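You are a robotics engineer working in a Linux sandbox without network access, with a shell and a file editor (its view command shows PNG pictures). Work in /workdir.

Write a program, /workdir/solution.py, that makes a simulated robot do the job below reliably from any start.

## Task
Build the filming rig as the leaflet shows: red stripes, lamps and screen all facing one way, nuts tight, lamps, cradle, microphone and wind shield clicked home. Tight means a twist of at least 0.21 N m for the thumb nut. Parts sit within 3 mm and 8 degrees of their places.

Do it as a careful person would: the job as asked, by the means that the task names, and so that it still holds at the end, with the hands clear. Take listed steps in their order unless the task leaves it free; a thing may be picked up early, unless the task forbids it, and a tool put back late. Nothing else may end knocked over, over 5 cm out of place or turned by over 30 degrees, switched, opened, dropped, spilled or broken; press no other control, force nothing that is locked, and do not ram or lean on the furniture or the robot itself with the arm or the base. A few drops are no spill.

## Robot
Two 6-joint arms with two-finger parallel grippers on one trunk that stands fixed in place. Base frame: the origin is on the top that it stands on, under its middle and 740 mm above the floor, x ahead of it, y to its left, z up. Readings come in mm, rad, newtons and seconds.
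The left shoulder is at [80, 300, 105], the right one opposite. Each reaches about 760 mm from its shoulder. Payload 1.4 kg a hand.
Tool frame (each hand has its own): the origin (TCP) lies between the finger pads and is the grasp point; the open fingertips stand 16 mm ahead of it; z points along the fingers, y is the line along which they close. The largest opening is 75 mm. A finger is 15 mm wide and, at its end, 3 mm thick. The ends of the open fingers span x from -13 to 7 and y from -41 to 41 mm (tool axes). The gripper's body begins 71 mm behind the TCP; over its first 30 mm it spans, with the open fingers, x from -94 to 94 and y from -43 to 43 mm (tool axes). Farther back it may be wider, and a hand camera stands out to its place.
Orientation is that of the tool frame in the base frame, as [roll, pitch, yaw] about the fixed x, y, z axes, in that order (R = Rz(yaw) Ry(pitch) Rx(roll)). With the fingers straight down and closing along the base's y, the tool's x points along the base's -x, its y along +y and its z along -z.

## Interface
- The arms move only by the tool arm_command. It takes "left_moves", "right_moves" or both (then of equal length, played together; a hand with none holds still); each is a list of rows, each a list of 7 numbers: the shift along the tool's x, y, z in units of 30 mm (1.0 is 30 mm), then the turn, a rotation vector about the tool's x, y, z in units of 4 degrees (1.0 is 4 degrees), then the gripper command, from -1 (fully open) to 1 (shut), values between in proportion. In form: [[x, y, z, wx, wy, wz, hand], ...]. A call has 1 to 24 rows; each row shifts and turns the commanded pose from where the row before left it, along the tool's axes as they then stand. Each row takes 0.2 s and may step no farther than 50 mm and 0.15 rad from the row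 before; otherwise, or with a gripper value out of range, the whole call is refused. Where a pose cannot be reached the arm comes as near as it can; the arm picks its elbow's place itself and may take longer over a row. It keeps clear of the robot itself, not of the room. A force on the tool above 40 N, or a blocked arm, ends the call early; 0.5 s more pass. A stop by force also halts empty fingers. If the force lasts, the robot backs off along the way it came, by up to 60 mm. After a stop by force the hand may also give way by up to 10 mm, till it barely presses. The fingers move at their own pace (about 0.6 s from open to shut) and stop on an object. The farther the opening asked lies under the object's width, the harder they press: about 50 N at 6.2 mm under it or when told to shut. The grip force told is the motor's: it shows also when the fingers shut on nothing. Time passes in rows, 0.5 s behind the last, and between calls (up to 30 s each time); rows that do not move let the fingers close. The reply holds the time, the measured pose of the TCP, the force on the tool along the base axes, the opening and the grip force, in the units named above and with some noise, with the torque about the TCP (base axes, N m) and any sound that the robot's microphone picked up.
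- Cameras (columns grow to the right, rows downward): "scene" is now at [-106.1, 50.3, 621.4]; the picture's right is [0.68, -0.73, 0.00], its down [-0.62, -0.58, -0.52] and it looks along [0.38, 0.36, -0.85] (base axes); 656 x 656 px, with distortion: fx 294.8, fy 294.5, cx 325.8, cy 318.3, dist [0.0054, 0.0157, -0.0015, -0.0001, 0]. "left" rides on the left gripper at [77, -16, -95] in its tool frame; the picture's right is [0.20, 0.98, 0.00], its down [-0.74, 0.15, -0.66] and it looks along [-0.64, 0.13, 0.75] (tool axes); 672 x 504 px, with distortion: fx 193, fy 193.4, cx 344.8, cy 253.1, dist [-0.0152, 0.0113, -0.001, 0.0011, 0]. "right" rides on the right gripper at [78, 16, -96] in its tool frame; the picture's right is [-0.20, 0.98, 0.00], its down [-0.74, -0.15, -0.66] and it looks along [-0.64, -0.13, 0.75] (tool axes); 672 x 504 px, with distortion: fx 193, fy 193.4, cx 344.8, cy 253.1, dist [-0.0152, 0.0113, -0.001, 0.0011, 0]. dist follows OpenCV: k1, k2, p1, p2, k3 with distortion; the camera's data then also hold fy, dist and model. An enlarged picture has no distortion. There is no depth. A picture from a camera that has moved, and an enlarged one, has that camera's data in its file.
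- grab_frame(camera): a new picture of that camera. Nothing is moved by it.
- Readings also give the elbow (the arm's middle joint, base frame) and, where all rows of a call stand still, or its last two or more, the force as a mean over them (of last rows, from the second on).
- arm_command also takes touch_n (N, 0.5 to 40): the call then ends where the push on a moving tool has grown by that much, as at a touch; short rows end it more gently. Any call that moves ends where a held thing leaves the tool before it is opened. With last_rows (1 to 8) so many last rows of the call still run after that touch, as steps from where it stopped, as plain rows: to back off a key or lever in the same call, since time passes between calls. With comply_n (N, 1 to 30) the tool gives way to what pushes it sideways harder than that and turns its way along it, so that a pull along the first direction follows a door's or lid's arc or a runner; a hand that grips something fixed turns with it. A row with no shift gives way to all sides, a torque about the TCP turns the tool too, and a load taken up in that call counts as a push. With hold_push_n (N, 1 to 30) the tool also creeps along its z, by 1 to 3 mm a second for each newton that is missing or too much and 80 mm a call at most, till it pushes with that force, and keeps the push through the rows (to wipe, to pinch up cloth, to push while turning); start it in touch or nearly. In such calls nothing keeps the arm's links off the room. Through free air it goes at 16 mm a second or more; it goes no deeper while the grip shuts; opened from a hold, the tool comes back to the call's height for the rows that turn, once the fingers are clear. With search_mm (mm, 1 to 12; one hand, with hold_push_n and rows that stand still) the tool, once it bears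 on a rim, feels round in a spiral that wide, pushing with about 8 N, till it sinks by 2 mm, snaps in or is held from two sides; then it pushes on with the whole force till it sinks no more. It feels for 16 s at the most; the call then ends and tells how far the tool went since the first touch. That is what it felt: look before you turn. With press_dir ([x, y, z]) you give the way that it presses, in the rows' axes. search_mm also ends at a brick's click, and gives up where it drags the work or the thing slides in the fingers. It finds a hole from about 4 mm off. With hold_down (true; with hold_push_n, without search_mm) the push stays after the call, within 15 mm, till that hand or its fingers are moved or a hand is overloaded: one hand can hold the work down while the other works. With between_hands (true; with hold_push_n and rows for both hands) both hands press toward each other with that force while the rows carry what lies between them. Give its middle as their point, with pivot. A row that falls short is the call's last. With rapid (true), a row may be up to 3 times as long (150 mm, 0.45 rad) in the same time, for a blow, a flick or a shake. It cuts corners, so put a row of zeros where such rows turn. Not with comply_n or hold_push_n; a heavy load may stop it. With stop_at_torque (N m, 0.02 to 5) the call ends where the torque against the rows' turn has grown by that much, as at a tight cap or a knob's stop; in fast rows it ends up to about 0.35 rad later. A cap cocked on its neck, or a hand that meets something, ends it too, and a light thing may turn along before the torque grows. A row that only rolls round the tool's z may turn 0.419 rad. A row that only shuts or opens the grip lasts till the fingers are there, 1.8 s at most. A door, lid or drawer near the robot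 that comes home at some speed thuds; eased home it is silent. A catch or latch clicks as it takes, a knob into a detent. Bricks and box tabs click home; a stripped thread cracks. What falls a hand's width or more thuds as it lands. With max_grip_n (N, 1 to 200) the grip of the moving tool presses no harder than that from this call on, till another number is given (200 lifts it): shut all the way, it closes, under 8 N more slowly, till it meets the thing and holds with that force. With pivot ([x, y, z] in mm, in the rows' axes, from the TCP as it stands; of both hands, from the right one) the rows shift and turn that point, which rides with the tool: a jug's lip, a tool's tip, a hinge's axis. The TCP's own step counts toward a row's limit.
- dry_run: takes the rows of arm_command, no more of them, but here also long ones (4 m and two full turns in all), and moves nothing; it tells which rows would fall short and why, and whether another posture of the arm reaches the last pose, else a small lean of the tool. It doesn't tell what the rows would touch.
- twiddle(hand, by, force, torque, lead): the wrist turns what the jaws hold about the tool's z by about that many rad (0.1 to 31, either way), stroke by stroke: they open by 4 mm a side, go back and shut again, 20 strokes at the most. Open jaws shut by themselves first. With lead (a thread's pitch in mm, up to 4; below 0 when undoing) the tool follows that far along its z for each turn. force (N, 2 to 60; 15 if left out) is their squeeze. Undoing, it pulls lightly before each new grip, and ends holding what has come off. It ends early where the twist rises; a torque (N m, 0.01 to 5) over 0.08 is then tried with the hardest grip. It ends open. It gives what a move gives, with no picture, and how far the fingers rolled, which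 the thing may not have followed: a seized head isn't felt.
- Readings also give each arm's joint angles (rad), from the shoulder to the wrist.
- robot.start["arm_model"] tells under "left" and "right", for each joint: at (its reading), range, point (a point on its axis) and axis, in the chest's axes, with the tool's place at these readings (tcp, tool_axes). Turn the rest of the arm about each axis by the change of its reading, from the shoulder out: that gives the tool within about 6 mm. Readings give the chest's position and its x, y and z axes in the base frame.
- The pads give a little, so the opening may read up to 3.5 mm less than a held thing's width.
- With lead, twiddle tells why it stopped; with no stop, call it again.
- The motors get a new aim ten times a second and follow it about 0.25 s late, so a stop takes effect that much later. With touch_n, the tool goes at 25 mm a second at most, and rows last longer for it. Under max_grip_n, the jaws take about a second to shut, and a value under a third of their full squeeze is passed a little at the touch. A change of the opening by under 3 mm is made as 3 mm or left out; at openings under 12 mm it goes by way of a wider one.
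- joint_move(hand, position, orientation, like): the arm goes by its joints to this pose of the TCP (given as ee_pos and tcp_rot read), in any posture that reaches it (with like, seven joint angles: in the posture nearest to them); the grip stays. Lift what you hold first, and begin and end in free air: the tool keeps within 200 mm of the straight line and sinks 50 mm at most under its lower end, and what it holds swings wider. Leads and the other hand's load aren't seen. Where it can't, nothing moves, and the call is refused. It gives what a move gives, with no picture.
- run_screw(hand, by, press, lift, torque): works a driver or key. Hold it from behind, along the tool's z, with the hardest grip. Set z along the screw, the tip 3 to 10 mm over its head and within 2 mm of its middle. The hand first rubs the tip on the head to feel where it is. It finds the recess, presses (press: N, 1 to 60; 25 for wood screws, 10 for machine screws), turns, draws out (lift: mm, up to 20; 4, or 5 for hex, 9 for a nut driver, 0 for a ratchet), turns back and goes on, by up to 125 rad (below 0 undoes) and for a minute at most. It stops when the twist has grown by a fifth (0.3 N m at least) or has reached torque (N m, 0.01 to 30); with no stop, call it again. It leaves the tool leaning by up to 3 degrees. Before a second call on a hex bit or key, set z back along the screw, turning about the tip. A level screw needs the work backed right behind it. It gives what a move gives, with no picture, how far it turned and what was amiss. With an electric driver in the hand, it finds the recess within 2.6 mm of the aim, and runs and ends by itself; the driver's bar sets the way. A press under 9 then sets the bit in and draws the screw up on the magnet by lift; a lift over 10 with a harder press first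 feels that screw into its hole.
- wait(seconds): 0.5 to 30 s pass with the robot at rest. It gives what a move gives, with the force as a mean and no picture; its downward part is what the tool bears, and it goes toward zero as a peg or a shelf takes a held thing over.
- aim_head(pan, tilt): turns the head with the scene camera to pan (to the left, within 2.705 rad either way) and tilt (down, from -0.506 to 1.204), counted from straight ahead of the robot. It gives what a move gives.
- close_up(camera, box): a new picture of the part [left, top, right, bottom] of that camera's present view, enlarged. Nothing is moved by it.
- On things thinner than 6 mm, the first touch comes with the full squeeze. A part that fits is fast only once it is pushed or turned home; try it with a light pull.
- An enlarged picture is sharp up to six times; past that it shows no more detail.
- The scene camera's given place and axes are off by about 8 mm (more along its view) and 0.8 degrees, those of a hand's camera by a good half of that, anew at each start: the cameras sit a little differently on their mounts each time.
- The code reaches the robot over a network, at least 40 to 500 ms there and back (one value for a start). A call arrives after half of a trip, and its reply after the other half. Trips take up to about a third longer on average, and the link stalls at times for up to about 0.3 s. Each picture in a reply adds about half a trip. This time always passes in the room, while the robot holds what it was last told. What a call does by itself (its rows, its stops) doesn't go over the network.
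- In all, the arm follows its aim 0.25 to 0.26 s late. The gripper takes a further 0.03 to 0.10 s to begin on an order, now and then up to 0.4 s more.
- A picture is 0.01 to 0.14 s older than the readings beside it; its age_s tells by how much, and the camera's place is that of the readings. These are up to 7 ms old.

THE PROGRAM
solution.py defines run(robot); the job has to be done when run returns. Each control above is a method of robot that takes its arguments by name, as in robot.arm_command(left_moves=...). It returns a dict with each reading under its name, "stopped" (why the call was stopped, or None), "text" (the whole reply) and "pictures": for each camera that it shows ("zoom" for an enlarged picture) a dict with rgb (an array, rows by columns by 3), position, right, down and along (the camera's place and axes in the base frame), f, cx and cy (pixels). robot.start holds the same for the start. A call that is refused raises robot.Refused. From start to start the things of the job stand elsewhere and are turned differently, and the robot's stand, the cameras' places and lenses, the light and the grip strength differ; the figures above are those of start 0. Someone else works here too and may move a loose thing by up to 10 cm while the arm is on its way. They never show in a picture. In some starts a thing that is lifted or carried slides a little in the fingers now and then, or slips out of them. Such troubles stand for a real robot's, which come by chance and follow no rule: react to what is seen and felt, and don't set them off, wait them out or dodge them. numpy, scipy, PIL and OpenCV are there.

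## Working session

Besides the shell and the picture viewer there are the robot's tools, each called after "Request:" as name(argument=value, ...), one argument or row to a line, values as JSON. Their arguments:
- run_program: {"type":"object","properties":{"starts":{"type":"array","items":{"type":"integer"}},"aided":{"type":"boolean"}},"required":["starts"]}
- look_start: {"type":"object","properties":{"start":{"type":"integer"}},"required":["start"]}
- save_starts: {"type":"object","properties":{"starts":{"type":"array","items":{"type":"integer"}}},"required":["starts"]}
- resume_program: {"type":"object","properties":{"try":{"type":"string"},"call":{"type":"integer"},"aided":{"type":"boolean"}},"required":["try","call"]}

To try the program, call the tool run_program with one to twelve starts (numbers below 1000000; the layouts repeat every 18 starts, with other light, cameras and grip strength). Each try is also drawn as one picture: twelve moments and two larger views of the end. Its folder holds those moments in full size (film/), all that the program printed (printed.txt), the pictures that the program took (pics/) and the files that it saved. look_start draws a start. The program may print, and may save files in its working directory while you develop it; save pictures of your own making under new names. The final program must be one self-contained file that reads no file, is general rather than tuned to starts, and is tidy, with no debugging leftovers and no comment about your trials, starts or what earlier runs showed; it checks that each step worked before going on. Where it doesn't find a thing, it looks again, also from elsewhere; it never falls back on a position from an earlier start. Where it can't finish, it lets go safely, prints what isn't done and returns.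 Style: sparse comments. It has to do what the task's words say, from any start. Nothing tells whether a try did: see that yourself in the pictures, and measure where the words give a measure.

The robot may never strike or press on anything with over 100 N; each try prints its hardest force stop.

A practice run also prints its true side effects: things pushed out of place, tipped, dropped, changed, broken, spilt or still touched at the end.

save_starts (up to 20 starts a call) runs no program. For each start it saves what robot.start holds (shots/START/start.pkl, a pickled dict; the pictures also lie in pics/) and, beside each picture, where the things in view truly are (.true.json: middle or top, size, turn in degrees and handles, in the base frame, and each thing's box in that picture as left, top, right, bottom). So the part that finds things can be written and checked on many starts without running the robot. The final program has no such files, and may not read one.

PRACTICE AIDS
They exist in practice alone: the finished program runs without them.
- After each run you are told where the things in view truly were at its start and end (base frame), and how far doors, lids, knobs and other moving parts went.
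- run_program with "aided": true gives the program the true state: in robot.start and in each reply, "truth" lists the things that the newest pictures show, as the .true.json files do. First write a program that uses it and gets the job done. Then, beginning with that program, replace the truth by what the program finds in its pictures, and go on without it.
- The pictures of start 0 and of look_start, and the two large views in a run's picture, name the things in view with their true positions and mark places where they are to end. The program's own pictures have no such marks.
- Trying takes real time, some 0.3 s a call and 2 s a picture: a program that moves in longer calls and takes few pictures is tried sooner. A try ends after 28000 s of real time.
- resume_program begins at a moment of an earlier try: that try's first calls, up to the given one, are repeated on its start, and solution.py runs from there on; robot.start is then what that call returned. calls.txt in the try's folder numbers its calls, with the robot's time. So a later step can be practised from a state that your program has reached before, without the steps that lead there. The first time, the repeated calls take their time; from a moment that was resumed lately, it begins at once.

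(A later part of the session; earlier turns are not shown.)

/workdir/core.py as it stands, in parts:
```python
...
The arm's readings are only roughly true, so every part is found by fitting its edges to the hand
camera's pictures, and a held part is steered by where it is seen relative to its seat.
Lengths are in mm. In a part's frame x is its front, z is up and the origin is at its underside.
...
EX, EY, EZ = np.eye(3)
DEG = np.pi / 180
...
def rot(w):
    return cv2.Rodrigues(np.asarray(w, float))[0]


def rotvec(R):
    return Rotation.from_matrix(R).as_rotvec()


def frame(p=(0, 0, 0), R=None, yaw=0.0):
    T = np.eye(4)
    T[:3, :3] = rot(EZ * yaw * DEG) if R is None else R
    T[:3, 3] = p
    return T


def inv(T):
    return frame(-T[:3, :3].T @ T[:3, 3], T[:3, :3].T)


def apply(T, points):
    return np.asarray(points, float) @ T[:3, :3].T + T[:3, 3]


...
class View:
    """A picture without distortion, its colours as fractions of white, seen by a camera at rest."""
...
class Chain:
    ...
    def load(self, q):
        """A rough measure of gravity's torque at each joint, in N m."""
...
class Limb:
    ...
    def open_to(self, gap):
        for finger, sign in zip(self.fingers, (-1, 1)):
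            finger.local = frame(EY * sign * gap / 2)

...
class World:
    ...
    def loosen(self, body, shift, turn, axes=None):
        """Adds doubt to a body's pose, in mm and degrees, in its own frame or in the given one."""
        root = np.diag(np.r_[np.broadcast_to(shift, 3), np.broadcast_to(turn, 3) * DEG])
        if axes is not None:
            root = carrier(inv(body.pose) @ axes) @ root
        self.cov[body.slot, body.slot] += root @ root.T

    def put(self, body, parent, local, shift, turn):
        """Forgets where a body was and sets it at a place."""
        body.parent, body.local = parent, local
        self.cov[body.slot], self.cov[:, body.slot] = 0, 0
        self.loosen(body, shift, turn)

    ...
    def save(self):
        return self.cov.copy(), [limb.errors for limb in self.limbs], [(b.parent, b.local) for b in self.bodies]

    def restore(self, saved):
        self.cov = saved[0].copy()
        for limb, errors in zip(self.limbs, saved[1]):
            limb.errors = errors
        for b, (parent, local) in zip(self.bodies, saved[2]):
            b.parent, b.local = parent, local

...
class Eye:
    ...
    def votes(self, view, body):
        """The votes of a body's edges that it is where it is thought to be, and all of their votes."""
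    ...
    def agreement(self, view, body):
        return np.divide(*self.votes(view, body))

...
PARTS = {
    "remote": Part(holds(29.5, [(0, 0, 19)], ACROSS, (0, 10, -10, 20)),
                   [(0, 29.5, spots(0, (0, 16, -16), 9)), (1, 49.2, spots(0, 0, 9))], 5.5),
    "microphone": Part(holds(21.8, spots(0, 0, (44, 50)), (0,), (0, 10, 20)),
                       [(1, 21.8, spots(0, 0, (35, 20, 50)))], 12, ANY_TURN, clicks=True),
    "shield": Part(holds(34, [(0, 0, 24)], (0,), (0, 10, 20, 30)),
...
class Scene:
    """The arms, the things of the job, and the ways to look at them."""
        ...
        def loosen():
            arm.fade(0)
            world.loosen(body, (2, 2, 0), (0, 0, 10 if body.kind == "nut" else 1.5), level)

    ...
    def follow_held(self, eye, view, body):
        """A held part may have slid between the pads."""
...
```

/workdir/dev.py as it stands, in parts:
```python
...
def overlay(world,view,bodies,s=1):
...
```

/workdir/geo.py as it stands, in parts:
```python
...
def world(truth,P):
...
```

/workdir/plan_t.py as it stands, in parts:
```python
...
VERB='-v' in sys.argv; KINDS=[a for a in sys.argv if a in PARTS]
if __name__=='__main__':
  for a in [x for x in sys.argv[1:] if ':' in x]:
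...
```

```bash
cd /workdir && sed -n 1400,1612p solution.py; nproc
```

```text
def strain(arm, goals, slack=0, press_at=None):
    """How awkward pairs of tool poses are, each a grasp and the way out of it; inf where out of reach."""
    costs, likely = np.full(len(goals), np.inf), goals[:, 0, 2, 2] < 0.3
    if likely.any():
        q = arm.joints_for(goals[likely]).reshape(-1, 2, 6)
        room, gap = arm.room(q), np.nan_to_num(arm.chain.self_gap(q), nan=-99).min(1)
        fits = (room[:, 0] + slack > 1.5) & (room[:, 1] + slack > -1.5) & (gap + slack > 3)
        cost = (12 - arm.chain.room(q).min(1)).clip(0) / 4 + (2 - room.min(1)).clip(0) + (20 - gap).clip(0) / 10
        cost += np.abs(q[..., 5]).max(1) ** 2 / 3 + np.abs(q[:, 0, 4] - np.pi / 2)
        if press_at is not None:
            pressing = arm.chain.self_gap(q[:, 0] + arm.lead_for(q[:, 0], 22, press_at))
            cost += np.nan_to_num(3 - pressing).clip(0) / 2
        for snag in arm.snags:
            cost += 4 * (np.abs((goals[likely, 0] - snag) * (300, 300, 300, 1)).max((1, 2)) < 110)
        costs[likely] = np.where(fits, cost, np.inf)
    return costs


class Holds:
    """One arm's grasps on a part at one pose, where it is picked up or, with an entry, set in."""

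    def __init__(self, arm, body, grasps, pose, entry=None, slack=0):
        self.arm, self.body, self.grasps, self.pose, self.entry, self.slack = arm, body, grasps, pose, entry, slack
        self.room = Obstacles(arm.world.things(but=body))
        goals = [[shifted(pose @ grasp.pose, rise * EZ) for rise in self.rises(grasp)[::2]] for grasp in grasps]
        press_at = pose[:3, 3] if entry is not None and PARTS[body.kind].clicks else None
        self.floor = strain(arm, np.reshape(goals, (-1, 2, 4, 4)), slack, press_at) + [grasp.cost / 2 for grasp in grasps]

    def rises(self, grasp):
        return (0, 45, 15) if self.entry is None else (grasp.drop, (grasp.drop + self.entry) / 2, self.entry + 3)

    def cost(self, k):
        grasp = self.grasps[k]
        points = apply(grasp.pose, self.arm.opened(grasp.width + (16 if self.entry is None else 8))[0])
        gap = min(self.room.gap(apply(self.pose, points) + rise * EZ, 8) for rise in self.rises(grasp))
        if self.entry is None:
            gap = min(gap, *(self.body.shape.distance(points + rise * self.pose[2, :3], 8) + 2 for rise in (0, 15)))
        return self.floor[k] + (8 - gap) / 4 + max(0, 3 - gap) if gap + self.slack > 0.8 else np.inf

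    def best(self, among):
        """The least cost among some of the grasps, and which one has it."""
        best = np.inf, -1
        for k in sorted(among, key=self.floor.__getitem__):
            if self.floor[k] >= best[0]:
                break
            best = min(best, (self.cost(k), k))
        return best


def variants(part):
    """A part's grasps in all of its turns, and the indices of each one's turns."""
    grasps = [grasp.turned(turn) for grasp in part.grasps for turn in part.turns]
    return grasps, np.arange(len(grasps)).reshape(len(part.grasps), -1)


def choose_grasp(arm, body, end):
    """The grasp that serves both ends of a part's way best, if there is one."""
    part = PARTS[body.kind]
    grasps, groups = variants(part)
    ends = Holds(arm, body, grasps, body.pose), Holds(arm, body, grasps, end, part.entry)
    floor = sum(holds.floor[groups].min(1) for holds in ends)
    best = np.inf, None
    for group in np.argsort(floor):
        if floor[group] >= best[0]:
            break
        (pick_cost, k), (place_cost, _) = (holds.best(groups[group]) for holds in ends)
        if pick_cost + place_cost < best[0]:
            best = pick_cost + place_cost, grasps[k]
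    return best[1]


def unlike(grasps, count, usable):
    """The first usable grasps that differ from each other."""
    found, poses = [], np.zeros((0, 4, 4))
    for grasp in grasps:
        if len(found) < count and (np.abs((poses - grasp.pose) * (25, 25, 25, 1)).max((1, 2)) > 9).all():
            if grasp := usable(grasp):
                found.append(grasp)
                poses = np.vstack([poses, grasp.pose[None]])
    return found


def stand_off(body, grasp):
    """How far a hand has to draw back from a grasp for its fingertips to clear the part."""
    points = apply(inv(grasp.pose), body.shape.skin)
    return 20 - points[np.abs(points[:, 0]) < 25, 2].min()


class Relay:
    """Plans how a part passes from hand to hand till one of them can set it in."""

    def __init__(self, arms, body, end, margin):
        self.other, self.body, self.part, self.end = dict(zip(arms, arms[::-1])), body, PARTS[body.kind], end
        self.room, self.margin, self.meetings_left = Obstacles(arms[0].world.things(but=body)), margin, 80
        self.grasps = self.part.any_grasps(SHAPES[body.kind])

    def from_table(self):
        """The arm that is to pick the part up, and its grasp; None if there is no way."""
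        for hops in (1, 2):
            for arm in reversed(self.other):
                if link := self.link(arm, self.picks(arm), hops):
                    return arm, link[0]

    def from_hand(self, arm, grasp):
        """The other hand's grasp, and the part's pose where they meet; None if there is no way."""
        if link := self.link(arm, (grasp,), 1) or self.link(arm, (grasp,), 2):
            return link[1:]

    @cache
    def picks(self, arm):
        up = self.body.pose[2, :3]
        grasps = [grasp.turned(turn) for turn in self.part.turns for axis in [up @ rot(EZ * turn * DEG)]
                  for grasp in self.grasps if axis @ grasp.pose[:3, 2] < -0.65 and abs(axis @ grasp.pose[:3, 1]) < 0.5]
        grasps = [replace(g, cost=2 * g.cost + 8 * abs(up @ g.pose[:3, 1]) + 5 * (1 + up @ g.pose[:3, 2])) for g in grasps]
        holds = Holds(arm, self.body, grasps, self.body.pose)
        index = {grasps[k]: k for k in np.argsort(holds.floor) if holds.floor[k] < np.inf}
        return tuple(unlike(index, 25, lambda g: (cost := holds.cost(index[g])) < np.inf and replace(g, cost=cost)))

    @cache
    def middles(self, arm):
        grasps = sorted((g for g in self.grasps if g.cost < 2.2), key=lambda g: g.cost)
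        grasps = unlike(grasps, 250, lambda g: self.slides_off(arm, g) and g)
        return [grasp.turned(turn) for grasp in grasps for turn in self.part.turns if turn in (0, 30, 60, 90, 120, 150)]

    @cache
    def ends(self, arm):
        grasps, groups = variants(self.part)
        holds = Holds(arm, self.body, grasps, self.end, self.part.entry)
        rated = [replace(grasp, cost=holds.best(group)[0]) for grasp, group in zip(self.part.grasps, groups)]
        return [grasp.turned(turn) for grasp in rated if grasp.cost < np.inf for turn in self.part.turns if turn % 30 == 0]

    @cache
    def link(self, giver, givens, hops):
        """The best grasp to pass on, the one to take the part with, and the part's pose meanwhile."""
        taker = self.other[giver]
        takens = self.ends(taker) if hops == 1 else self.middles(taker) if self.ends(giver) else []
        if not givens or not takens:
            return None
        a, b = (np.array([[*apply(g.pose, (-25, 0, -100)), g.cost] for g in grasps]) for grasps in (givens, takens))
        apart = norm(a[:, None, :3] - b[:, :3], axis=2)
        costs = np.where(apart > 110, a[:, 3:] + 1.5 * b[:, 3] + (190 - apart).clip(0) / 25, np.inf)
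        for k in np.argsort(costs, None)[:min(1500, np.isfinite(costs).sum())]:
            given, taken = givens[k // len(b)], takens[k % len(b)]
            if self.get_along(giver, given, taker, taken) and (hops == 1 or self.link(taker, (taken,), 1)):
                if (pose := self.meeting(giver, given, taker, taken)) is not None:
                    return given, taken, pose

    @cache
    def slides_off(self, arm, grasp):
        points = arm.opened(grasp.width + 16)[0]
        return all(self.body.shape.distance(apply(grasp.pose, points - back * EZ), 3) > 1.5 for back in (0, 15, 30))

    def get_along(self, giver, given, taker, taken):
        """Whether one hand can come and the other one go without touching."""
        if not (self.slides_off(giver, given) and self.slides_off(taker, taken)):
            return False
        T = inv(given.pose) @ taken.pose

        def apart(margin, coming, going, taker_open=16, giver_open=12):
            points = apply(T, taker.opened(taken.width + taker_open)[0] - coming * EZ) + going * EZ
            return giver.opened(given.width + giver_open)[1].gap(points, margin, table=False) >= margin

        return (all(apart(self.margin, *step) for step in ((0, 0), (15, 0), (0, 15), (35, 0), (0, 35)))
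                and all(apart(2, *step) for step in ((0, 0, 0, 0), (0, 0, 16, 0), (15, 0, 16, 0), (0, 0, 0, 12), (0, 15, 0, 12)))
                and apart(25, stand_off(self.body, taken) + FAR, 0))

    def meeting(self, giver, given, taker, taken):
        self.meetings_left -= 1
        if self.meetings_left < 0:
            return None
        poses = self.offers(giver) @ frame(R=given.pose[:3, :3].T) @ frame(-(given.pose[:3, 3] + taken.pose[:3, 3]) / 2)
        costs, hands = np.zeros(len(poses)), [cloud([self.body], self.body.pose)]
        for arm, grasp, away in ((taker, taken, FAR), (giver, given, 15)):
            way = np.array([grasp.pose, grasp.pose @ frame(-(stand_off(self.body, grasp) + away) * EZ)])
            left = np.isfinite(costs)
            costs[left] += strain(arm, poses[left, None] @ way, -8)
            hands += [apply(T, arm.opened(grasp.width + 16)[0]) for T in way]
        hands = np.vstack(hands)
        for k in np.argsort(costs)[:min(60, np.isfinite(costs).sum())]:
            if self.room.gap(apply(poses[k], hands), 25) >= 25:
                return poses[k]

    @cache
    def offers(self, arm):
        return np.array([tool_pose(point, arm.bearing(np.array(point)) + swing, tilt) @ frame(yaw=roll)
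                         for point in MEETINGS for swing in range(-60, 61, 20) for tilt in range(0, 106, 15)
                         for roll in range(-100, 101, 25)])


def resting_poses(body):
    """The ways a part can lie or stand on a level top, with its middle over the origin."""
    hulls = [ConvexHull(corners) for _, corners in body.shape.solids]
    centre = np.average([(hull.min_bound + hull.max_bound) / 2 for hull in hulls], 0, [hull.volume for hull in hulls])
    faces, poses = ConvexHull(body.shape.corners).equations, []
    for face in faces:
        down, height = face[:3], -face @ np.r_[centre, 1]
        stable = (faces @ np.r_[centre + (height - 0.01) * down, 1]).max() < 0
        alike = [abs(T[2, 2] + down[2]) if len(PARTS[body.kind].turns) > 1 else norm(T[2, :3] + down) for T in poses]
        if stable and min(alike, default=1) > 0.2:
            R = Rotation.align_vectors([-EZ], [down])[0].as_matrix()
            poses.append(frame(np.r_[-(R @ body.shape.middle)[:2], -face[3]], R))
    return poses


def way_down(arm, body, grasp, spot, slack=0):
    """The cost of the best way to lay a held part at a spot, low or else upright, and the part's pose there."""
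    rests = [frame(yaw=yaw) @ rest for rest in resting_poses(body) for yaw in ANY_TURN]
    costs = [apply(rest, body.shape.middle)[2] / 2 + 24 * (body.top < 45) * (1 - rest[2, 2]) for rest in rests]
    grasps = [Grasp(rest @ grasp.pose, grasp.width, cost) for rest, cost in zip(rests, costs)]
    cost, k = Holds(arm, body, grasps, spot, 20, slack).best(range(len(grasps)))
    return cost, spot @ rests[k]


2
```

```bash
cd /workdir && ls -d runs/*2016* && cat > /tmp/slide_t.py <<'EOF'
import sys,json,pickle,glob,time
sys.path.insert(0,'/workdir')
import core
from core import *
from dev import overlay
from PIL import Image
np.set_printoptions(precision=1,suppress=True,linewidth=190)
def pic(run,name):
    j=json.load(open(f'{run}/pics/{name}.json')); j['rgb']=np.array(Image.open(f'{run}/pics/{name}.png').convert('RGB')); return j
class R: pass
def scene(run):
    n=int(run.split('start')[1])
    r=R(); r.start=pickle.load(open(f'/workdir/shots/{n%18}/start.pkl','rb'))
    for c in ('left','right'):
        p=pic(run,'000_'+c)
        for k in ('rgb','f','fy','cx','cy','dist'): r.start['pictures'][c][k]=p[k]
    return Scene(r)
def rel(a,b):
    T=b@inv(a)
    return np.r_[apply(b,(0,0,47))-apply(a,(0,0,47)),rotvec(T[:3,:3])/DEG]
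def hold(s,run,name,body,side='left'):
    arm=s.left if side=='left' else s.right; eye=s.eyes[arm]; w=s.world
    v=View(pic(run,name),arm.camera,eye.white); best=(-1,)
    for g in PARTS[body.kind].grasps:
        arm.gap=g.width-0.5; arm.open_to(arm.gap)
        w.put(body,arm.tool,inv(g.pose),0,0)
        a=eye.agreement(v,body)
        best=max(best,(np.nan_to_num(a),id(g),g))
    g=best[2]; arm.gap=g.width-0.5; arm.open_to(arm.gap); arm.grasp=g
    w.put(body,arm.tool,inv(g.pose),0,0); w.loosen(body,(2,.5,2),(.5,3,.5),arm.pose)
    sh=eye.fit(v,[body],0)
    print('before',name,round(best[0],2),round(sh,2),'tcp in part',inv(body.local)[:3,3],'tool z',np.round(inv(body.local)[:3,2],2))
    return arm,eye,v
if __name__=='__main__':
    ims=[]
    for run,a,bs in (('/workdir/runs/039_start3006','797_left',['801_left','804_zoom']),('/workdir/runs/039_start3013','965_left',['972_left','978_left'])):
        s=scene(run); body=s.lamps[0]
        arm,eye,v=hold(s,run,a,body); l0=body.local
        ims.append(overlay(s.world,v,[body],2)[150:600,450:1050])
        fit=s.world.fit
        def spy(view,bodies):
            st=rel(l0,body.local); t=time.time(); r=fit(view,bodies); print('   from',st,'->',rel(l0,body.local),round(r,2),round(time.time()-t,2)); return r
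        s.world.fit=spy
        for b in bs:
            v=View(pic(run,b),arm.camera,eye.white)
            s.follow_held(eye,v,body); print(b,round(body.share,2),rel(l0,body.local),'tcp in part',inv(body.local)[:3,3])
            im=overlay(s.world,v,[body],2); ims.append(im[150:600,450:1050] if 'left' in b else cv2.resize(im,(600,450)))
    Image.fromarray(np.vstack([np.hstack(ims[:3]),np.hstack(ims[3:])])).save('/tmp/slide.png')
EOF
python3 /tmp/slide_t.py; grep -n "def lamp_shape" -A18 solution.py
```

```text
runs/037_start2016
runs/038_start2016
before 797_left 0.64 0.7 tcp in part [ 0.7 -0.1 50.6] tool z [ 0.3  0.  -0.9]
   from [0. 0. 0. 0. 0. 0.] -> [ 0.2  0.   0.2  0.  -0.   0. ] 0.28 0.07
   from [0. 0. 0. 0. 0. 0.] -> [-3.5 -0.3  2.   0.2 -4.5  0.3] 0.36 0.11
   from [0. 0. 0. 0. 0. 0.] -> [ 7.9 -0.6 -7.7 -0.8 -3.8 -0.6] 0.35 0.23
   from [ -1.2   0.    0.4  -0.  -20.   -0. ] -> [ -1.6  -0.9  -5.    0.1 -17.3  -0.5] 0.41 0.19
   from [ 1.   0.  -0.8  0.  20.  -0. ] -> [12.  -0.4 10.3 -0.9 22.  -0.2] 0.35 0.15
   from [ -2.5   0.    0.5  -0.  -40.   -0. ] -> [  2.1  -0.4  -5.4   0.2 -36.5  -0.7] 0.32 0.17
   from [ 1.6  0.  -1.9  0.  40.   0. ] -> [-2.3  0.1 -2.7  0.1 23.8 -0.1] 0.58 0.16
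801_left 0.58 [-2.3  0.1 -2.7  0.1 23.8 -0.1] tcp in part [-0.7 -0.2 47. ]
   from [-2.3  0.1 -2.7  0.1 23.8 -0.1] -> [-2.5  0.1 -2.6  0.2 23.8 -0.1] 0.53 0.05
   from [-2.3  0.1 -2.7  0.1 23.8 -0.1] -> [-2.5  0.3 -2.6  0.4 23.7 -0.5] 0.52 0.04
   from [-2.3  0.1 -2.7  0.1 23.8 -0.1] -> [  0.2   0.2 -10.6  -0.1  22.4  -0.5] 0.56 0.07
   from [-2.5  0.1 -2.9  0.1  3.8 -0.1] -> [ 0.7  0.5 28.7 -0.4 20.4 -0.4] 0.43 0.22
   from [-2.2  0.1 -2.6  0.  43.8 -0.1] -> [ 1.7  0.  27.7 -0.1 61.2  0.8] 0.44 0.17
   from [ -2.5   0.1  -3.1   0.1 -16.2  -0.1] -> [  6.4  -0.1  18.2   0.2 -17.3  -0.5] 0.44 0.23
   from [-1.9  0.1 -2.5  0.  63.8 -0.1] -> [ 1.2  1.4 -2.6  0.1 73.3 -0.8] 0.47 0.18
804_zoom 0.53 [-2.5  0.1 -2.6  0.2 23.8 -0.1] tcp in part [-0.8 -0.2 47. ]
before 965_left 0.56 0.72 tcp in part [-0.1 -0.1 50.8] tool z [ 0.1  0.  -1. ]
   from [0. 0. 0. 0. 0. 0.] -> [-0.   0.  -0.  -0.  -0.  -0.1] 0.15 0.08
   from [0. 0. 0. 0. 0. 0.] -> [ 7.5 -0.7  2.5 -1.  -8.3 -1.6] 0.31 0.12
   from [0. 0. 0. 0. 0. 0.] -> [  6.1  -0.8   1.5  -1.  -12.7  -0.7] 0.35 0.21
   from [ -1.3   0.   -0.1  -0.  -20.    0. ] -> [ -1.8  -0.8   5.4   0.  -29.2   0.2] 0.29 0.13
   from [ 1.3  0.  -0.3  0.  20.  -0. ] -> [ 4.7  0.3 19.6 -0.   2.6  0.5] 0.23 0.13
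   from [ -2.5   0.   -0.7  -0.  -40.    0. ] -> [ -2.1  -1.1   3.3  -0.2 -30.6   0. ] 0.32 0.17
   from [ 2.4  0.  -1.1 -0.  40.  -0. ] -> [-9.8 -0.   8.   0.4 34.3  0.5] 0.53 0.13
972_left 0.53 [-9.8 -0.   8.   0.4 34.3  0.5] tcp in part [-14.9  -0.1  50. ]
   from [-9.8 -0.   8.   0.4 34.3  0.5] -> [-9.6 -0.   8.1  0.5 34.1  0.4] 0.44 0.04
   from [-9.8 -0.   8.   0.4 34.3  0.5] -> [-9.5  0.1  8.6  0.6 33.4 -0.2] 0.46 0.04
   from [-9.8 -0.   8.   0.4 34.3  0.5] -> [-8.  -0.4 14.8 -0.1 47.8  1.4] 0.43 0.07
   from [-13.3  -0.    4.1   0.3  14.3   0.5] -> [-4.  -0.5 15.8 -0.4 16.  -0.4] 0.31 0.14
   from [-5.2 -0.  10.6  0.4 54.3  0.4] -> [-5.4 -0.4 19.6 -0.4 58.7  1.9] 0.48 0.11
   from [-15.2  -0.   -0.9   0.2  -5.7   0.6] -> [ -2.6  -1.1   7.   -0.3 -23.4   1.3] 0.28 0.17
   from [ 0.  -0.  11.4  0.5 74.3  0.4] -> [-7.4 -0.1 18.2  0.9 57.6  0.3] 0.38 0.17
978_left 0.44 [-9.8 -0.   8.   0.4 34.3  0.5] tcp in part [-14.9  -0.1  50. ]
288:def lamp_shape():
289-    s = Shape().box(both(5.9), both(5.9), (0, 12), "any", skip=("z+",)).box(both(9), both(9), (12, 22))
290-    s.box((-9.8, 9.8), both(26.8), (22.2, 71.8), "dark", skip=("x+y-", "x+y+", "x+z-"))
291-    s.box((-25.9, -9.8), both(21.3), (22.2, 61.9), "dark", skip=("x+",)).patch((-23.1, -9.8), both(18.5), 61.9, "dark")
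292-    s.box((9.8, 17.8), both(26.8), (22.2, 25), "dark", skip=("x-", "z+"))
293-    for k in (-1, 1):
294-        s.box((9.8, 17.8), side(k, 23.7, 26.8), (22.2, 71.8), "dark", skip=("x-",))
295-        s.box((14.9, 17.8), side(k, 20.5, 23.7), (25, 71.8), "dark", skip=("y" + "-+"[k > 0],))
296-    return s
297-
298-
299-def cradle_shape():
300-    s = Shape().box(both(5.9), both(5.9), (0, 12), "any", skip=("z+",)).box(both(9.8), both(9.8), (12, 35.5), "dark")
301-    s.box(both(5.3), both(74.9), (36.5, 40)).box((5.3, 8.6), both(74.9), (36.5, 47), "dark")
302-    s.box((-8.6, -5.3), both(74.9), (36.5, 52), "dark").box((-8.6, -5.3), both(29.9), (52, 74), "dark", skip=("z-",))
303-    for k in (-1, 1):
304-        s.box(both(8.6), side(k, 74.9, 77.8), (36.5, 57.9), "dark")
305-    return s
306-
```

View /tmp/slide.png

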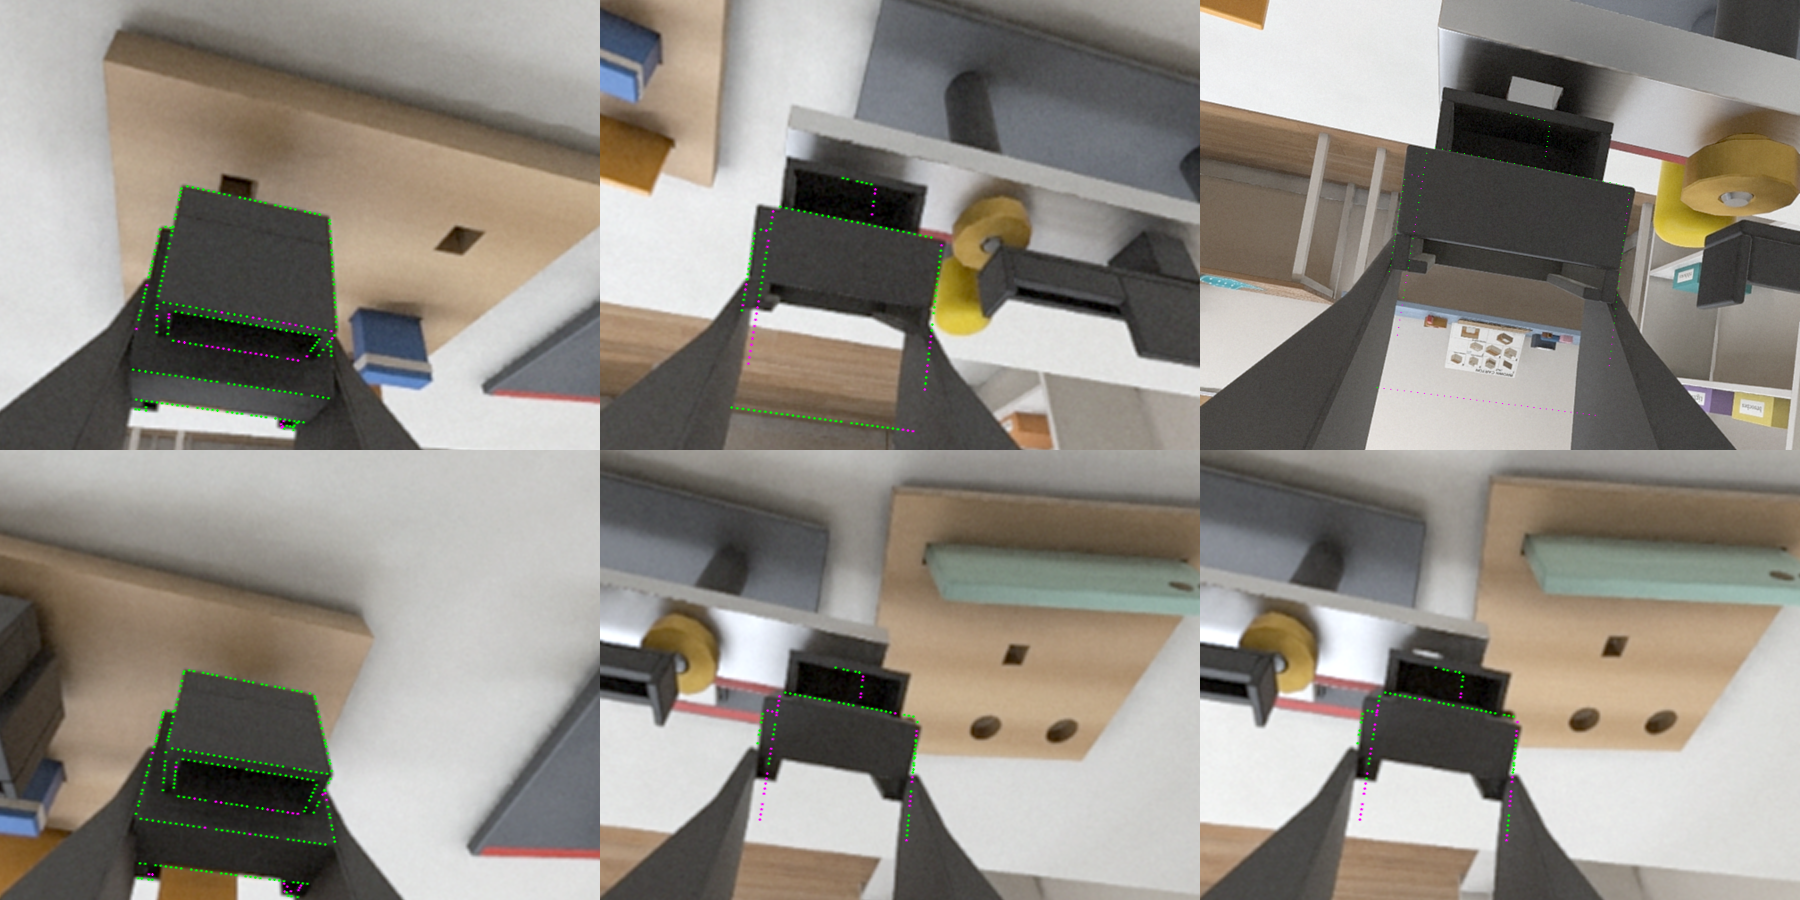

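```bash
cd /workdir && cat > /tmp/slide_g.py <<'EOF'
from slide_t import *
ims=[]
for run,a,bs in (('/workdir/runs/039_start3006','797_left',['801_left','804_zoom']),('/workdir/runs/039_start3013','965_left',['972_left'])):
    s=scene(run); body=s.lamps[0]; w=s.world
    arm,eye,v=hold(s,run,a,body); l0=body.local; first=w.save()
    for b in bs:
        v=View(pic(run,b),arm.camera,eye.white); res=[]
        for by in (-70,-50,-30,-10,10,30):
            for dx,dz in ((0,0),(0,20),(15,10),(15,25),(-15,15)):
                w.restore(first)
                body.local=frame((dx,0,dz),rot(EY*by*DEG))@body.local
                w.loosen(body,(9,.5,9),(1,8,1),arm.pose)
                sh=w.fit(v,[body]); ay,vo=eye.votes(v,body)
                res.append((np.nan_to_num(sh),ay,vo,by,dx,dz,rel(l0,body.local),inv(body.local)[:3,3],w.save()))
        res.sort(key=lambda r:-r[0]); print(b)
        for r in res[:8]: print('  ',np.round(r[:3],2),*r[3:8])
        w.restore(res[0][-1]); im=overlay(w,v,[body],2); ims.append(im[150:600,450:1050] if 'left' in b else cv2.resize(im,(600,450)))
Image.fromarray(np.hstack(ims)).save('/tmp/slide.png')
EOF
cd /tmp && python3 slide_g.py
```

```text
before 797_left 0.64 0.7 tcp in part [ 0.7 -0.1 50.6] tool z [ 0.3  0.  -0.9]
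801_left
   [ 0.9 27.1 51.9] -30 15 10 [  6.4  -0.4  23.1   0.3 -50.9  -0.9] [20.6 -0.2 65.4]
   [ 0.8 26.2 52.4] -30 15 25 [  6.7  -0.4  23.    0.2 -50.9  -0.8] [20.8 -0.1 65.1]
   [ 0.8 46.1 53.6] -50 15 10 [  8.1  -0.5  23.9   0.4 -50.7  -0.6] [22.4 -0.1 65.3]
   [ 0.8 46.1 53.5] -50 15 25 [  8.1  -0.5  23.9   0.5 -50.7  -0.6] [22.4 -0.1 65.3]
   [ 0.8 44.6 54.4] -70 15 10 [  8.3  -0.4  24.1   0.2 -51.   -0.7] [22.8 -0.1 65.2]
   [ 0.8 46.  53.5] -50 0 20 [  8.1  -0.5  23.9   0.6 -50.7  -0.6] [22.4 -0.1 65.3]
   [ 0.8 44.5 53.6] -70 15 25 [  8.4  -0.5  23.8   0.6 -50.9  -0.6] [22.7 -0.1 65. ]
   [ 0.6 19.7 31.2] 30 0 0 [-2.3  0.1 -2.8  0.1 23.7 -0.1] [-0.5 -0.2 47. ]
804_zoom
   [ 0.9 54.1 59.4] -50 0 0 [  8.1  -0.3  23.5   0.5 -51.   -0.8] [22.3 -0.4 64.8]
   [ 0.9 54.1 59.4] -50 15 10 [  8.1  -0.3  23.5   0.6 -50.9  -0.8] [22.2 -0.4 64.8]
   [ 0.9 53.8 59.3] -50 15 25 [  8.1  -0.3  23.5   0.6 -50.9  -0.8] [22.2 -0.3 64.9]
   [ 0.9 54.  59.4] -50 0 20 [  8.1  -0.3  23.6   0.6 -50.9  -0.8] [22.2 -0.4 64.9]
   [ 0.8 46.5 53.9] -70 0 0 [  7.6   0.1  23.5  -0.2 -52.7  -1.1] [22.4 -0.6 64.4]
   [ 0.7 43.5 61.9] -30 15 10 [  7.3  -0.2  27.4  -0.5 -48.8  -0.9] [22.7 -0.1 69.4]
   [ 0.7 46.  62.4] -30 15 25 [  7.5  -0.2  26.4  -0.1 -48.   -0.1] [22.1 -0.  68.8]
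   [ 0.6 51.8 76.1] -70 0 20 [  5.9  -0.1  15.3   1.  -65.8  -1.2] [18.6 -0.5 54.4]
before 965_left 0.56 0.72 tcp in part [-0.1 -0.1 50.8] tool z [ 0.1  0.  -1. ]
972_left
   [ 0.8 39.6 49.1] -30 0 20 [ -0.3  -0.2  38.8  -0.  -29.5   0.7] [17.5  0.1 85.9]
   [ 0.8 40.1 49.5] -30 15 25 [ -0.3  -0.1  38.7  -0.1 -29.6   0.6] [17.4  0.  85.8]
   [ 0.8 39.3 49.7] -50 15 25 [ -0.3  -0.1  39.1  -0.4 -29.8   0.5] [17.7  0.2 86.1]
   [ 0.8 40.1 49.5] -30 15 10 [ -0.3  -0.1  38.7  -0.2 -29.6   0.6] [17.5  0.1 85.7]
   [ 0.8 37.8 48.9] -10 15 25 [ -0.4  -0.2  38.7   0.1 -28.9   0.7] [16.8 -0.1 86. ]
   [ 0.8 34.1 48.2] -50 0 20 [ -0.3  -0.2  40.1  -0.2 -29.5   0.7] [18.   0.2 87.1]
   [ 0.8 33.4 49.1] -10 0 20 [ -0.3  -0.3  38.2   0.2 -28.3   0.8] [16.3  0.  85.7]
   [ 0.7 34.  47.6] -50 15 10 [ -0.1  -0.2  32.4   0.8 -39.5   0.6] [20.5 -0.4 76.9]
```

View /tmp/slide.png

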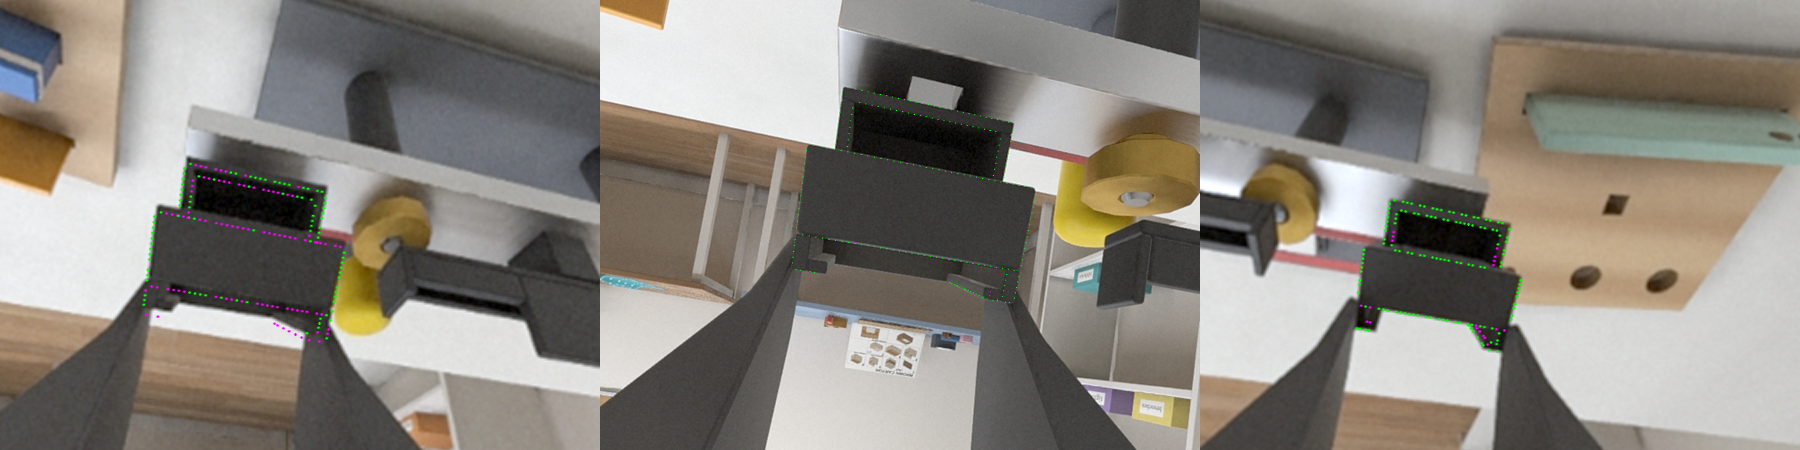

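```bash
cd /workdir; sed -n 60,140p dev.py; echo ----; cat rep.py; echo ----; cat bundle.py; echo ----; find runs -name "*.pkl" -size +1M -printf "%TH:%TM %s %p\n" | sort -k3 | tail -30; head -30 runs/038_start2016/solution.py | cut -c1-160; wc -l runs/038_*/solution.py runs/037_start2016/solution.py
```

```text
    core._hooked=1
    pic=Eye.picture
    def picture(s,*a,**k):
        flush(); v=pic(s,*a,**k); v.n=STATE['R'].n; STATE['view']=v; STATE['world']=s.world; return v
    Eye.picture=picture
    take=Arm.take
    def take2(s,r): flush(); take(s,r)
    Arm.take=take2
    play=Arm.play
    def play2(s,*a,**k):
        try: play(s,*a,**k)
        finally:
            seat=STATE.get('seat'); who='/'.join(f.name for f in traceback.extract_stack()[-4:-1])
            held=seat is not None and seat.body.parent is s.tool and norm(seat.offset())<130
            print(f'  [{STATE["R"].n}] t{s.reply["time_s"]:.0f} {who} at',s.pose[:3,3].round(),'F',np.round(s.reply[s.side+'_force']),'gap',s.gap,s.squeeze,*(('OFF',seat.offset().round(1),(between(seat.pose,seat.body.pose)[3:]/DEG).round(1)) if held else ()),*extra(s.reply))
    Arm.play=play2
    fit=Eye.fit
    def fit2(s,view,bodies,*a,**k):
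        b=bodies[0]; rel=inv(view.pose)@b.pose; t=time.time(); r=fit(s,view,bodies,*a,**k)
        d=between(b.pose,view.pose@rel)
        seat=STATE.get('seat')
        if r==r and (STATE['verbose']>1 or r<.45 or seat is not None and b in (seat.body.root,seat.body,seat.parent.root)): print(f'   [{getattr(view,"n",0)}] fit {b.kind}+{len(bodies)-1} {r:.2f} moved {-d[:3].round(1)} {norm(d[3:])/DEG:.1f}deg {time.time()-t:.1f}s')
        return r
    Eye.fit=fit2
    agreement=Eye.agreement
    def agreement2(s,view,body):
        r=agreement(s,view,body); print(f'   [{getattr(view,"n",0)}] agreement {body.kind} {r:.2f}'); return r
    Eye.agreement=agreement2
    twist=Arm.twist
    def twist2(s,*a):
        r=twist(s,*a); print(f'      twist {r:.2f} torque',s.reply[s.side+'_torque']); return r
    Arm.twist=twist2
    find=Eye.find
    def find2(s,view,body,*a,**k):
        t=time.time(); r=find(s,view,body,*a,**k)
        if r or STATE['verbose']>1: print(f'   [{getattr(view,"n",0)}] find {body.kind} {r}',body.pose[:3,3].round() if r else '',round(yaw_of(body.pose)) if r else '',f'{time.time()-t:.1f}s')
        return r
    Eye.find=find2
def save(R,name='log.pkl'):
    flush(); pickle.dump((R.start,R.log),open(name,'wb'))
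def report(B):
    for l in B.world.limbs: print('errors',l.errors[0]/DEG,l.errors[1]/DEG,l.errors[3]*[1,1,1,57,57,57],l.camera.local[:3,3])
    T=inv(B.base.pose) if B.base.local is not None else np.eye(4)
    for b in B.standing(): print('  ',b.kind,None if b.local is None else ((T@b.pose)[:3,3].round(1),float(round(yaw_of(T@b.pose),1))))
def quiet():
    STATE['stdout']=sys.stdout; sys.stdout=open('dev.txt','w',buffering=1)
def loud(*a):
    print(*a)
    if STATE.get('stdout') is not None: print(*a,file=STATE['stdout'])
class Pk(pickle.Pickler):
    def persistent_id(s,o):
        if isinstance(o,Proxy): return 'robot'
        if isinstance(o,Shape):
            for k,v in SHAPES.items():
                if v is o: return k
def checkpoint(B,tag):
    flush(); R=STATE['R']
    with open(f'ck{R.n:04d}.pkl','wb') as f: Pk(f).dump(B)
    print(f'== [{R.n}] t={max(a.reply["time_s"] for a in B.world.limbs):.0f} {tag}')
def restore(R,run,n):
    import glob
    u=pickle.Unpickler(open(glob.glob(f'/workdir/runs/{run}*')[0]+f'/ck{n:04d}.pkl','rb')) if False else None
    class U(pickle.Unpickler):
        def persistent_load(s,k): return R if k=='robot' else SHAPES[k]
    R.n=n
    d=glob.glob(f'/workdir/runs/{run}*')[0]; B=U(open(d+f'/ck{n:04d}.pkl','rb')).load()
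    if not hasattr(B,'head'):
        for a,e in B.eyes.items(): e.robot,e.name=R,a.side
        keep=R.start; R.start=pickle.load(open(d+'/log.pkl','rb'))[0]
        B.head=Eye(R,B.world,'scene',B.world.add('head',None,pose_of(R.start['pictures']['scene']),8,0.8)); R.start=keep
        B.world.loosen(B.head.camera,0,(0,0,3),frame(B.left.chain.foot))
    for a in B.arms:
        a.settled=False
        if not hasattr(a,'sags'): a.sags=False
        if not hasattr(a,'snags'): a.errand,a.snags=a.pose,[]
    return B
def extra(r): return [l for l in r['text'].split('\n') if l and not l.startswith(('left_','right_','chest','head','time','left joints','right joints','truth'))]
def st(a,tag=''):
    print(f'  [{STATE["R"].n}] t{a.reply["time_s"]:.0f} {tag} read',a.read[:3,3].round(1),'lead',between(a.read,a.aim)[:3].round(1),'F',a.reply[a.side+'_force'],'gap',a.gap,*extra(a.reply))
def rel(body,seat):
    d=between(seat,body.pose); return d[:3].round(2),(d[3:]/DEG).round(1)
----
from dev import *
import glob
run=glob.glob(f'runs/{sys.argv[1]}*')[0]
os.makedirs('/tmp/ov',exist_ok=True); STATE['out']='/tmp/ov'; STATE['verbose']=2
R=Proxy(Replay(run+'/log.pkl'));hook(R);t=time.time()
B=Builder(R)
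try: B.survey()
except SystemExit as e: print(e)
report(B);print(time.time()-t)
----
from geo import *
import sys,copy
def setup(runs):
    S=[]
    for run in runs:
        L=pickle.load(open(f'runs/{run}/log.pkl','rb'));K=load(int(run.split('start')[1]))
        W=world(L[0]['truth'],P0); st=[]
        for i,p in enumerate(L):
            if p['cam']!='left' or p['tag']=='grip': continue
            v=View(p); v.given=v.pose; v.i=i
            if not p['box']:
                v.pose=guess(K,p,X0[run]); r,f=camfit(v,[b for b in W if b.name not in('lamp','cradle','remote')],v.pose[:3,3],spread(5,1.2))
                st.append([v]); corr=v.pose@inv(v.given)
            else: v.pose=corr@v.given; st[-1].append(v)
        S.append((run,W,st))
    return S
FING=Shape()
for k in (-1,1): FING.solid([(x,k*y,z) for x,y,z in [(-16,33,20),(12,33,20),(-16,45,20),(12,45,20),(-75,33,-70),(25,33,-70),(-75,66,-70),(25,66,-70)]])
FING.box((-90,5),(-55,55),(-200,-65))
MOUNT=frame([78,-16,-96],np.array([[.2035,.979,0],[-.739,.153,-.657],[-.643,.134,.754]]).T)
def step(S,P,reach,sig=1.5,fixed=()):
    keys=[(n,k) for n in P for k in P[n]]; nk=len(keys)
    sh={n:mk(n,P[n]) for n in P}; sh2={(n,k):mk(n,{**P[n],k:P[n][k]+.01}) for n,k in keys}
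    N=nk+sum(6*len(W)+6*len(st) for _,W,st in S); H=np.zeros((N,N));g=np.zeros(N);o=nk;upd=[]
    for i,(n,k) in enumerate(keys): w=1/sig**2 if (n,k) not in fixed else 1e6; H[i,i]+=w
    for run,W,st in S:
        ob=o;o+=6*len(W)
        for j,b in enumerate(W):
            b.shape=sh[b.name]
            if not hasattr(b,'p0'): b.p0=b.pose
            w=1/np.array([.4,.4,.02,.0002,.0002,.4*DEG])**2 if b.name!='base' else np.array([1e4]*3+[1e9]*3)
            s=slice(ob+6*j,ob+6*j+6);H[s,s]+=np.diag(w);g[s]+=w*between(b.pose,b.p0);upd.append((s,[b],b.pose[:3,3],1))
        for vs in st:
            s=slice(o,o+6);o+=6;H[s,s]+=np.diag(1/np.array([2,2,2,.01,.01,.01])**2);upd.append((s,vs,vs[0].pose[:3,3],-1))
            for v in vs:
                e=Edges(v,W,[Body('f',FING,v.pose@inv(MOUNT))],most=2500)
                if len(e.uv)<10: continue
                sc=v.f[0]/e.depth;e.measure(reach*sc*2+2)
                wh,ag=e.match(np.zeros(len(e.uv)),np.maximum(.8,reach*sc))
                w=ag/(.4**2+np.bincount(e.edge)[e.edge]*(.1**2+(.1*sc)**2))
                J=np.zeros((len(wh),N));J[:,s]=e.jacobian(vs[0].pose[:3,3])
                for j,b in enumerate(W):
                    m=e.owner==j
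                    if not m.any(): continue
                    J[m,ob+6*j:ob+6*j+6]=e.jacobian(b.pose[:3,3])[m]
                    loc=apply(inv(b.pose),e.points[m]);eye=apply(inv(b.pose),v.pose[:3,3])
                    for i,(n,k) in enumerate(keys):
                        if n==b.name:
                            q=sh2[n,k].samples(eye)[:,:3];d,ix=cKDTree(q).query(loc)
                            J[m,i]=(((q[ix]-loc)@b.pose[:3,:3].T)*e.slope[m]).sum(1)/.01*(d<.03)
                u=np.flatnonzero(np.abs(J).sum(0));Ju=J[:,u];H[np.ix_(u,u)]+=Ju.T@(Ju*w[:,None]);g[u]+=Ju.T@(w*wh)
    x=np.linalg.solve(H,g);sd=np.sqrt(np.diag(np.linalg.inv(H)))
    for i,(n,k) in enumerate(keys): P[n][k]+=x[i]
    for s,objs,c,sg in upd:
        c=c.copy()
        for b in objs: b.pose=twisted(b.pose,sg*x[s],c)
    return dict(zip(keys,sd))
if __name__=='__main__':
    S=setup(['008_start1','009_start4']);P=copy.deepcopy(P0)
    for reach in [1.5,1.5,1.2,1,.8,.6,.5,.4]: sd=step(S,P,reach,fixed=[('base','py')])
    for n in P: print(n,' '.join(f'{k}={v:.1f}'+('?' if sd[n,k]>.3 else '') for k,v in P[n].items()))
    pickle.dump((P,[(run,[(b.name,b.pose) for b in W],[[(v.i,v.pose) for v in vs] for vs in st]) for run,W,st in S]),open('bundle.pkl','wb'))
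    ims=[]
    for r,idx in ((0,[19,24,31]),(1,[27,55,59,63,66,52])):
        V={v.i:v for vs in S[r][2] for v in vs}
        ims+=[draw(V[i],S[r][1]) for i in idx]
    sheet(ims,'pics/sheet.png')
----
07:42 19203616 runs/038_start2016/ck0210.pkl
07:44 19203611 runs/038_start2016/ck0254.pkl
07:44 54253633 runs/038_start2016/log.pkl
07:38 19221084 runs/038_start2018/ck0078.pkl
07:40 19221084 runs/038_start2018/ck0136.pkl
07:43 19221085 runs/038_start2018/ck0192.pkl
07:45 19203624 runs/038_start2018/ck0232.pkl
07:47 57478270 runs/038_start2018/log.pkl
07:38 19221077 runs/038_start2033/ck0074.pkl
07:40 19221086 runs/038_start2033/ck0123.pkl
07:41 19221090 runs/038_start2033/ck0165.pkl
07:43 19203612 runs/038_start2033/ck0206.pkl
07:45 19221083 runs/038_start2033/ck0266.pkl
07:45 59400308 runs/038_start2033/log.pkl
07:38 19221093 runs/038_start2036/ck0081.pkl
07:40 19221096 runs/038_start2036/ck0129.pkl
07:42 19221098 runs/038_start2036/ck0175.pkl
07:44 19203625 runs/038_start2036/ck0214.pkl
07:47 58500538 runs/038_start2036/log.pkl
07:38 19221088 runs/038_start2037/ck0086.pkl
07:40 19221089 runs/038_start2037/ck0139.pkl
07:42 19221086 runs/038_start2037/ck0184.pkl
07:43 19203624 runs/038_start2037/ck0223.pkl
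07:45 19203625 runs/038_start2037/ck0266.pkl
07:45 56339534 runs/038_start2037/log.pkl
07:38 19221089 runs/038_start2054/ck0077.pkl
07:40 19221093 runs/038_start2054/ck0127.pkl
07:42 19221100 runs/038_start2054/ck0172.pkl
07:44 19203624 runs/038_start2054/ck0214.pkl
07:50 64838670 runs/038_start2054/log.pkl
import sys; sys.path.insert(0,'/workdir')
from dev import *
def run(robot):
    quiet(); R=Proxy(robot); hook(R); B=Builder(R)
    learn=Arm.learn
    def learn2(s,*a):
        try: learn(s,*a)
        finally:
            seat=STATE.get('seat'); held=seat is not None and seat.body.parent is s.tool and norm(seat.offset())<130
            print('      learn q',(s.q/DEG).round(1),'target-q',((s.target-s.q)/DEG).round(1),'trim',s.trim[:3].round(1),(s.trim[3:]/DEG).round(1),'sags',s.sags
    Arm.learn=learn2
    try:
        B.survey(); steps=list(B.steps()); near=B.base.pose[1,3]<350
        PARTS['battery'].grasps=[g for g in PARTS['battery'].grasps if g.width<20 or not near]
        for k in (3,4,5,10,12) if near else (3,4,5,8,10):
            seat=STATE['seat']=steps[k]
            if k==10 and not near:
                PARTS['lamp'].grasps=[g for g in PARTS['lamp'].grasps if g.pose[0,2]>0.62 and g.pose[2,3]>55]
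            if k==12:
                checkpoint(B,'before battery')
                lower=Builder.lower; left=[2]
                def lower2(B,arm,seat):
                    r=lower(B,arm,seat); print('   LOWER',r)
                    if r and left[0]: left[0]-=1; seat.misses-=1; return False
                    return r
                Builder.lower=lower2
            B.install(seat,tries=2 if k==12 else 4); checkpoint(B,f'{k} {seat.body.kind} done')
        loud('finished')
    except Exception:
        print(traceback.format_exc()); loud(traceback.format_exc()[-200:])
    31 runs/038_start2014/solution.py
    31 runs/038_start2016/solution.py
    31 runs/038_start2018/solution.py
    31 runs/038_start2033/solution.py
    31 runs/038_start2036/solution.py
    31 runs/038_start2037/solution.py
    31 runs/038_start2054/solution.py
  2422 runs/037_start2016/solution.py
  2639 total
```

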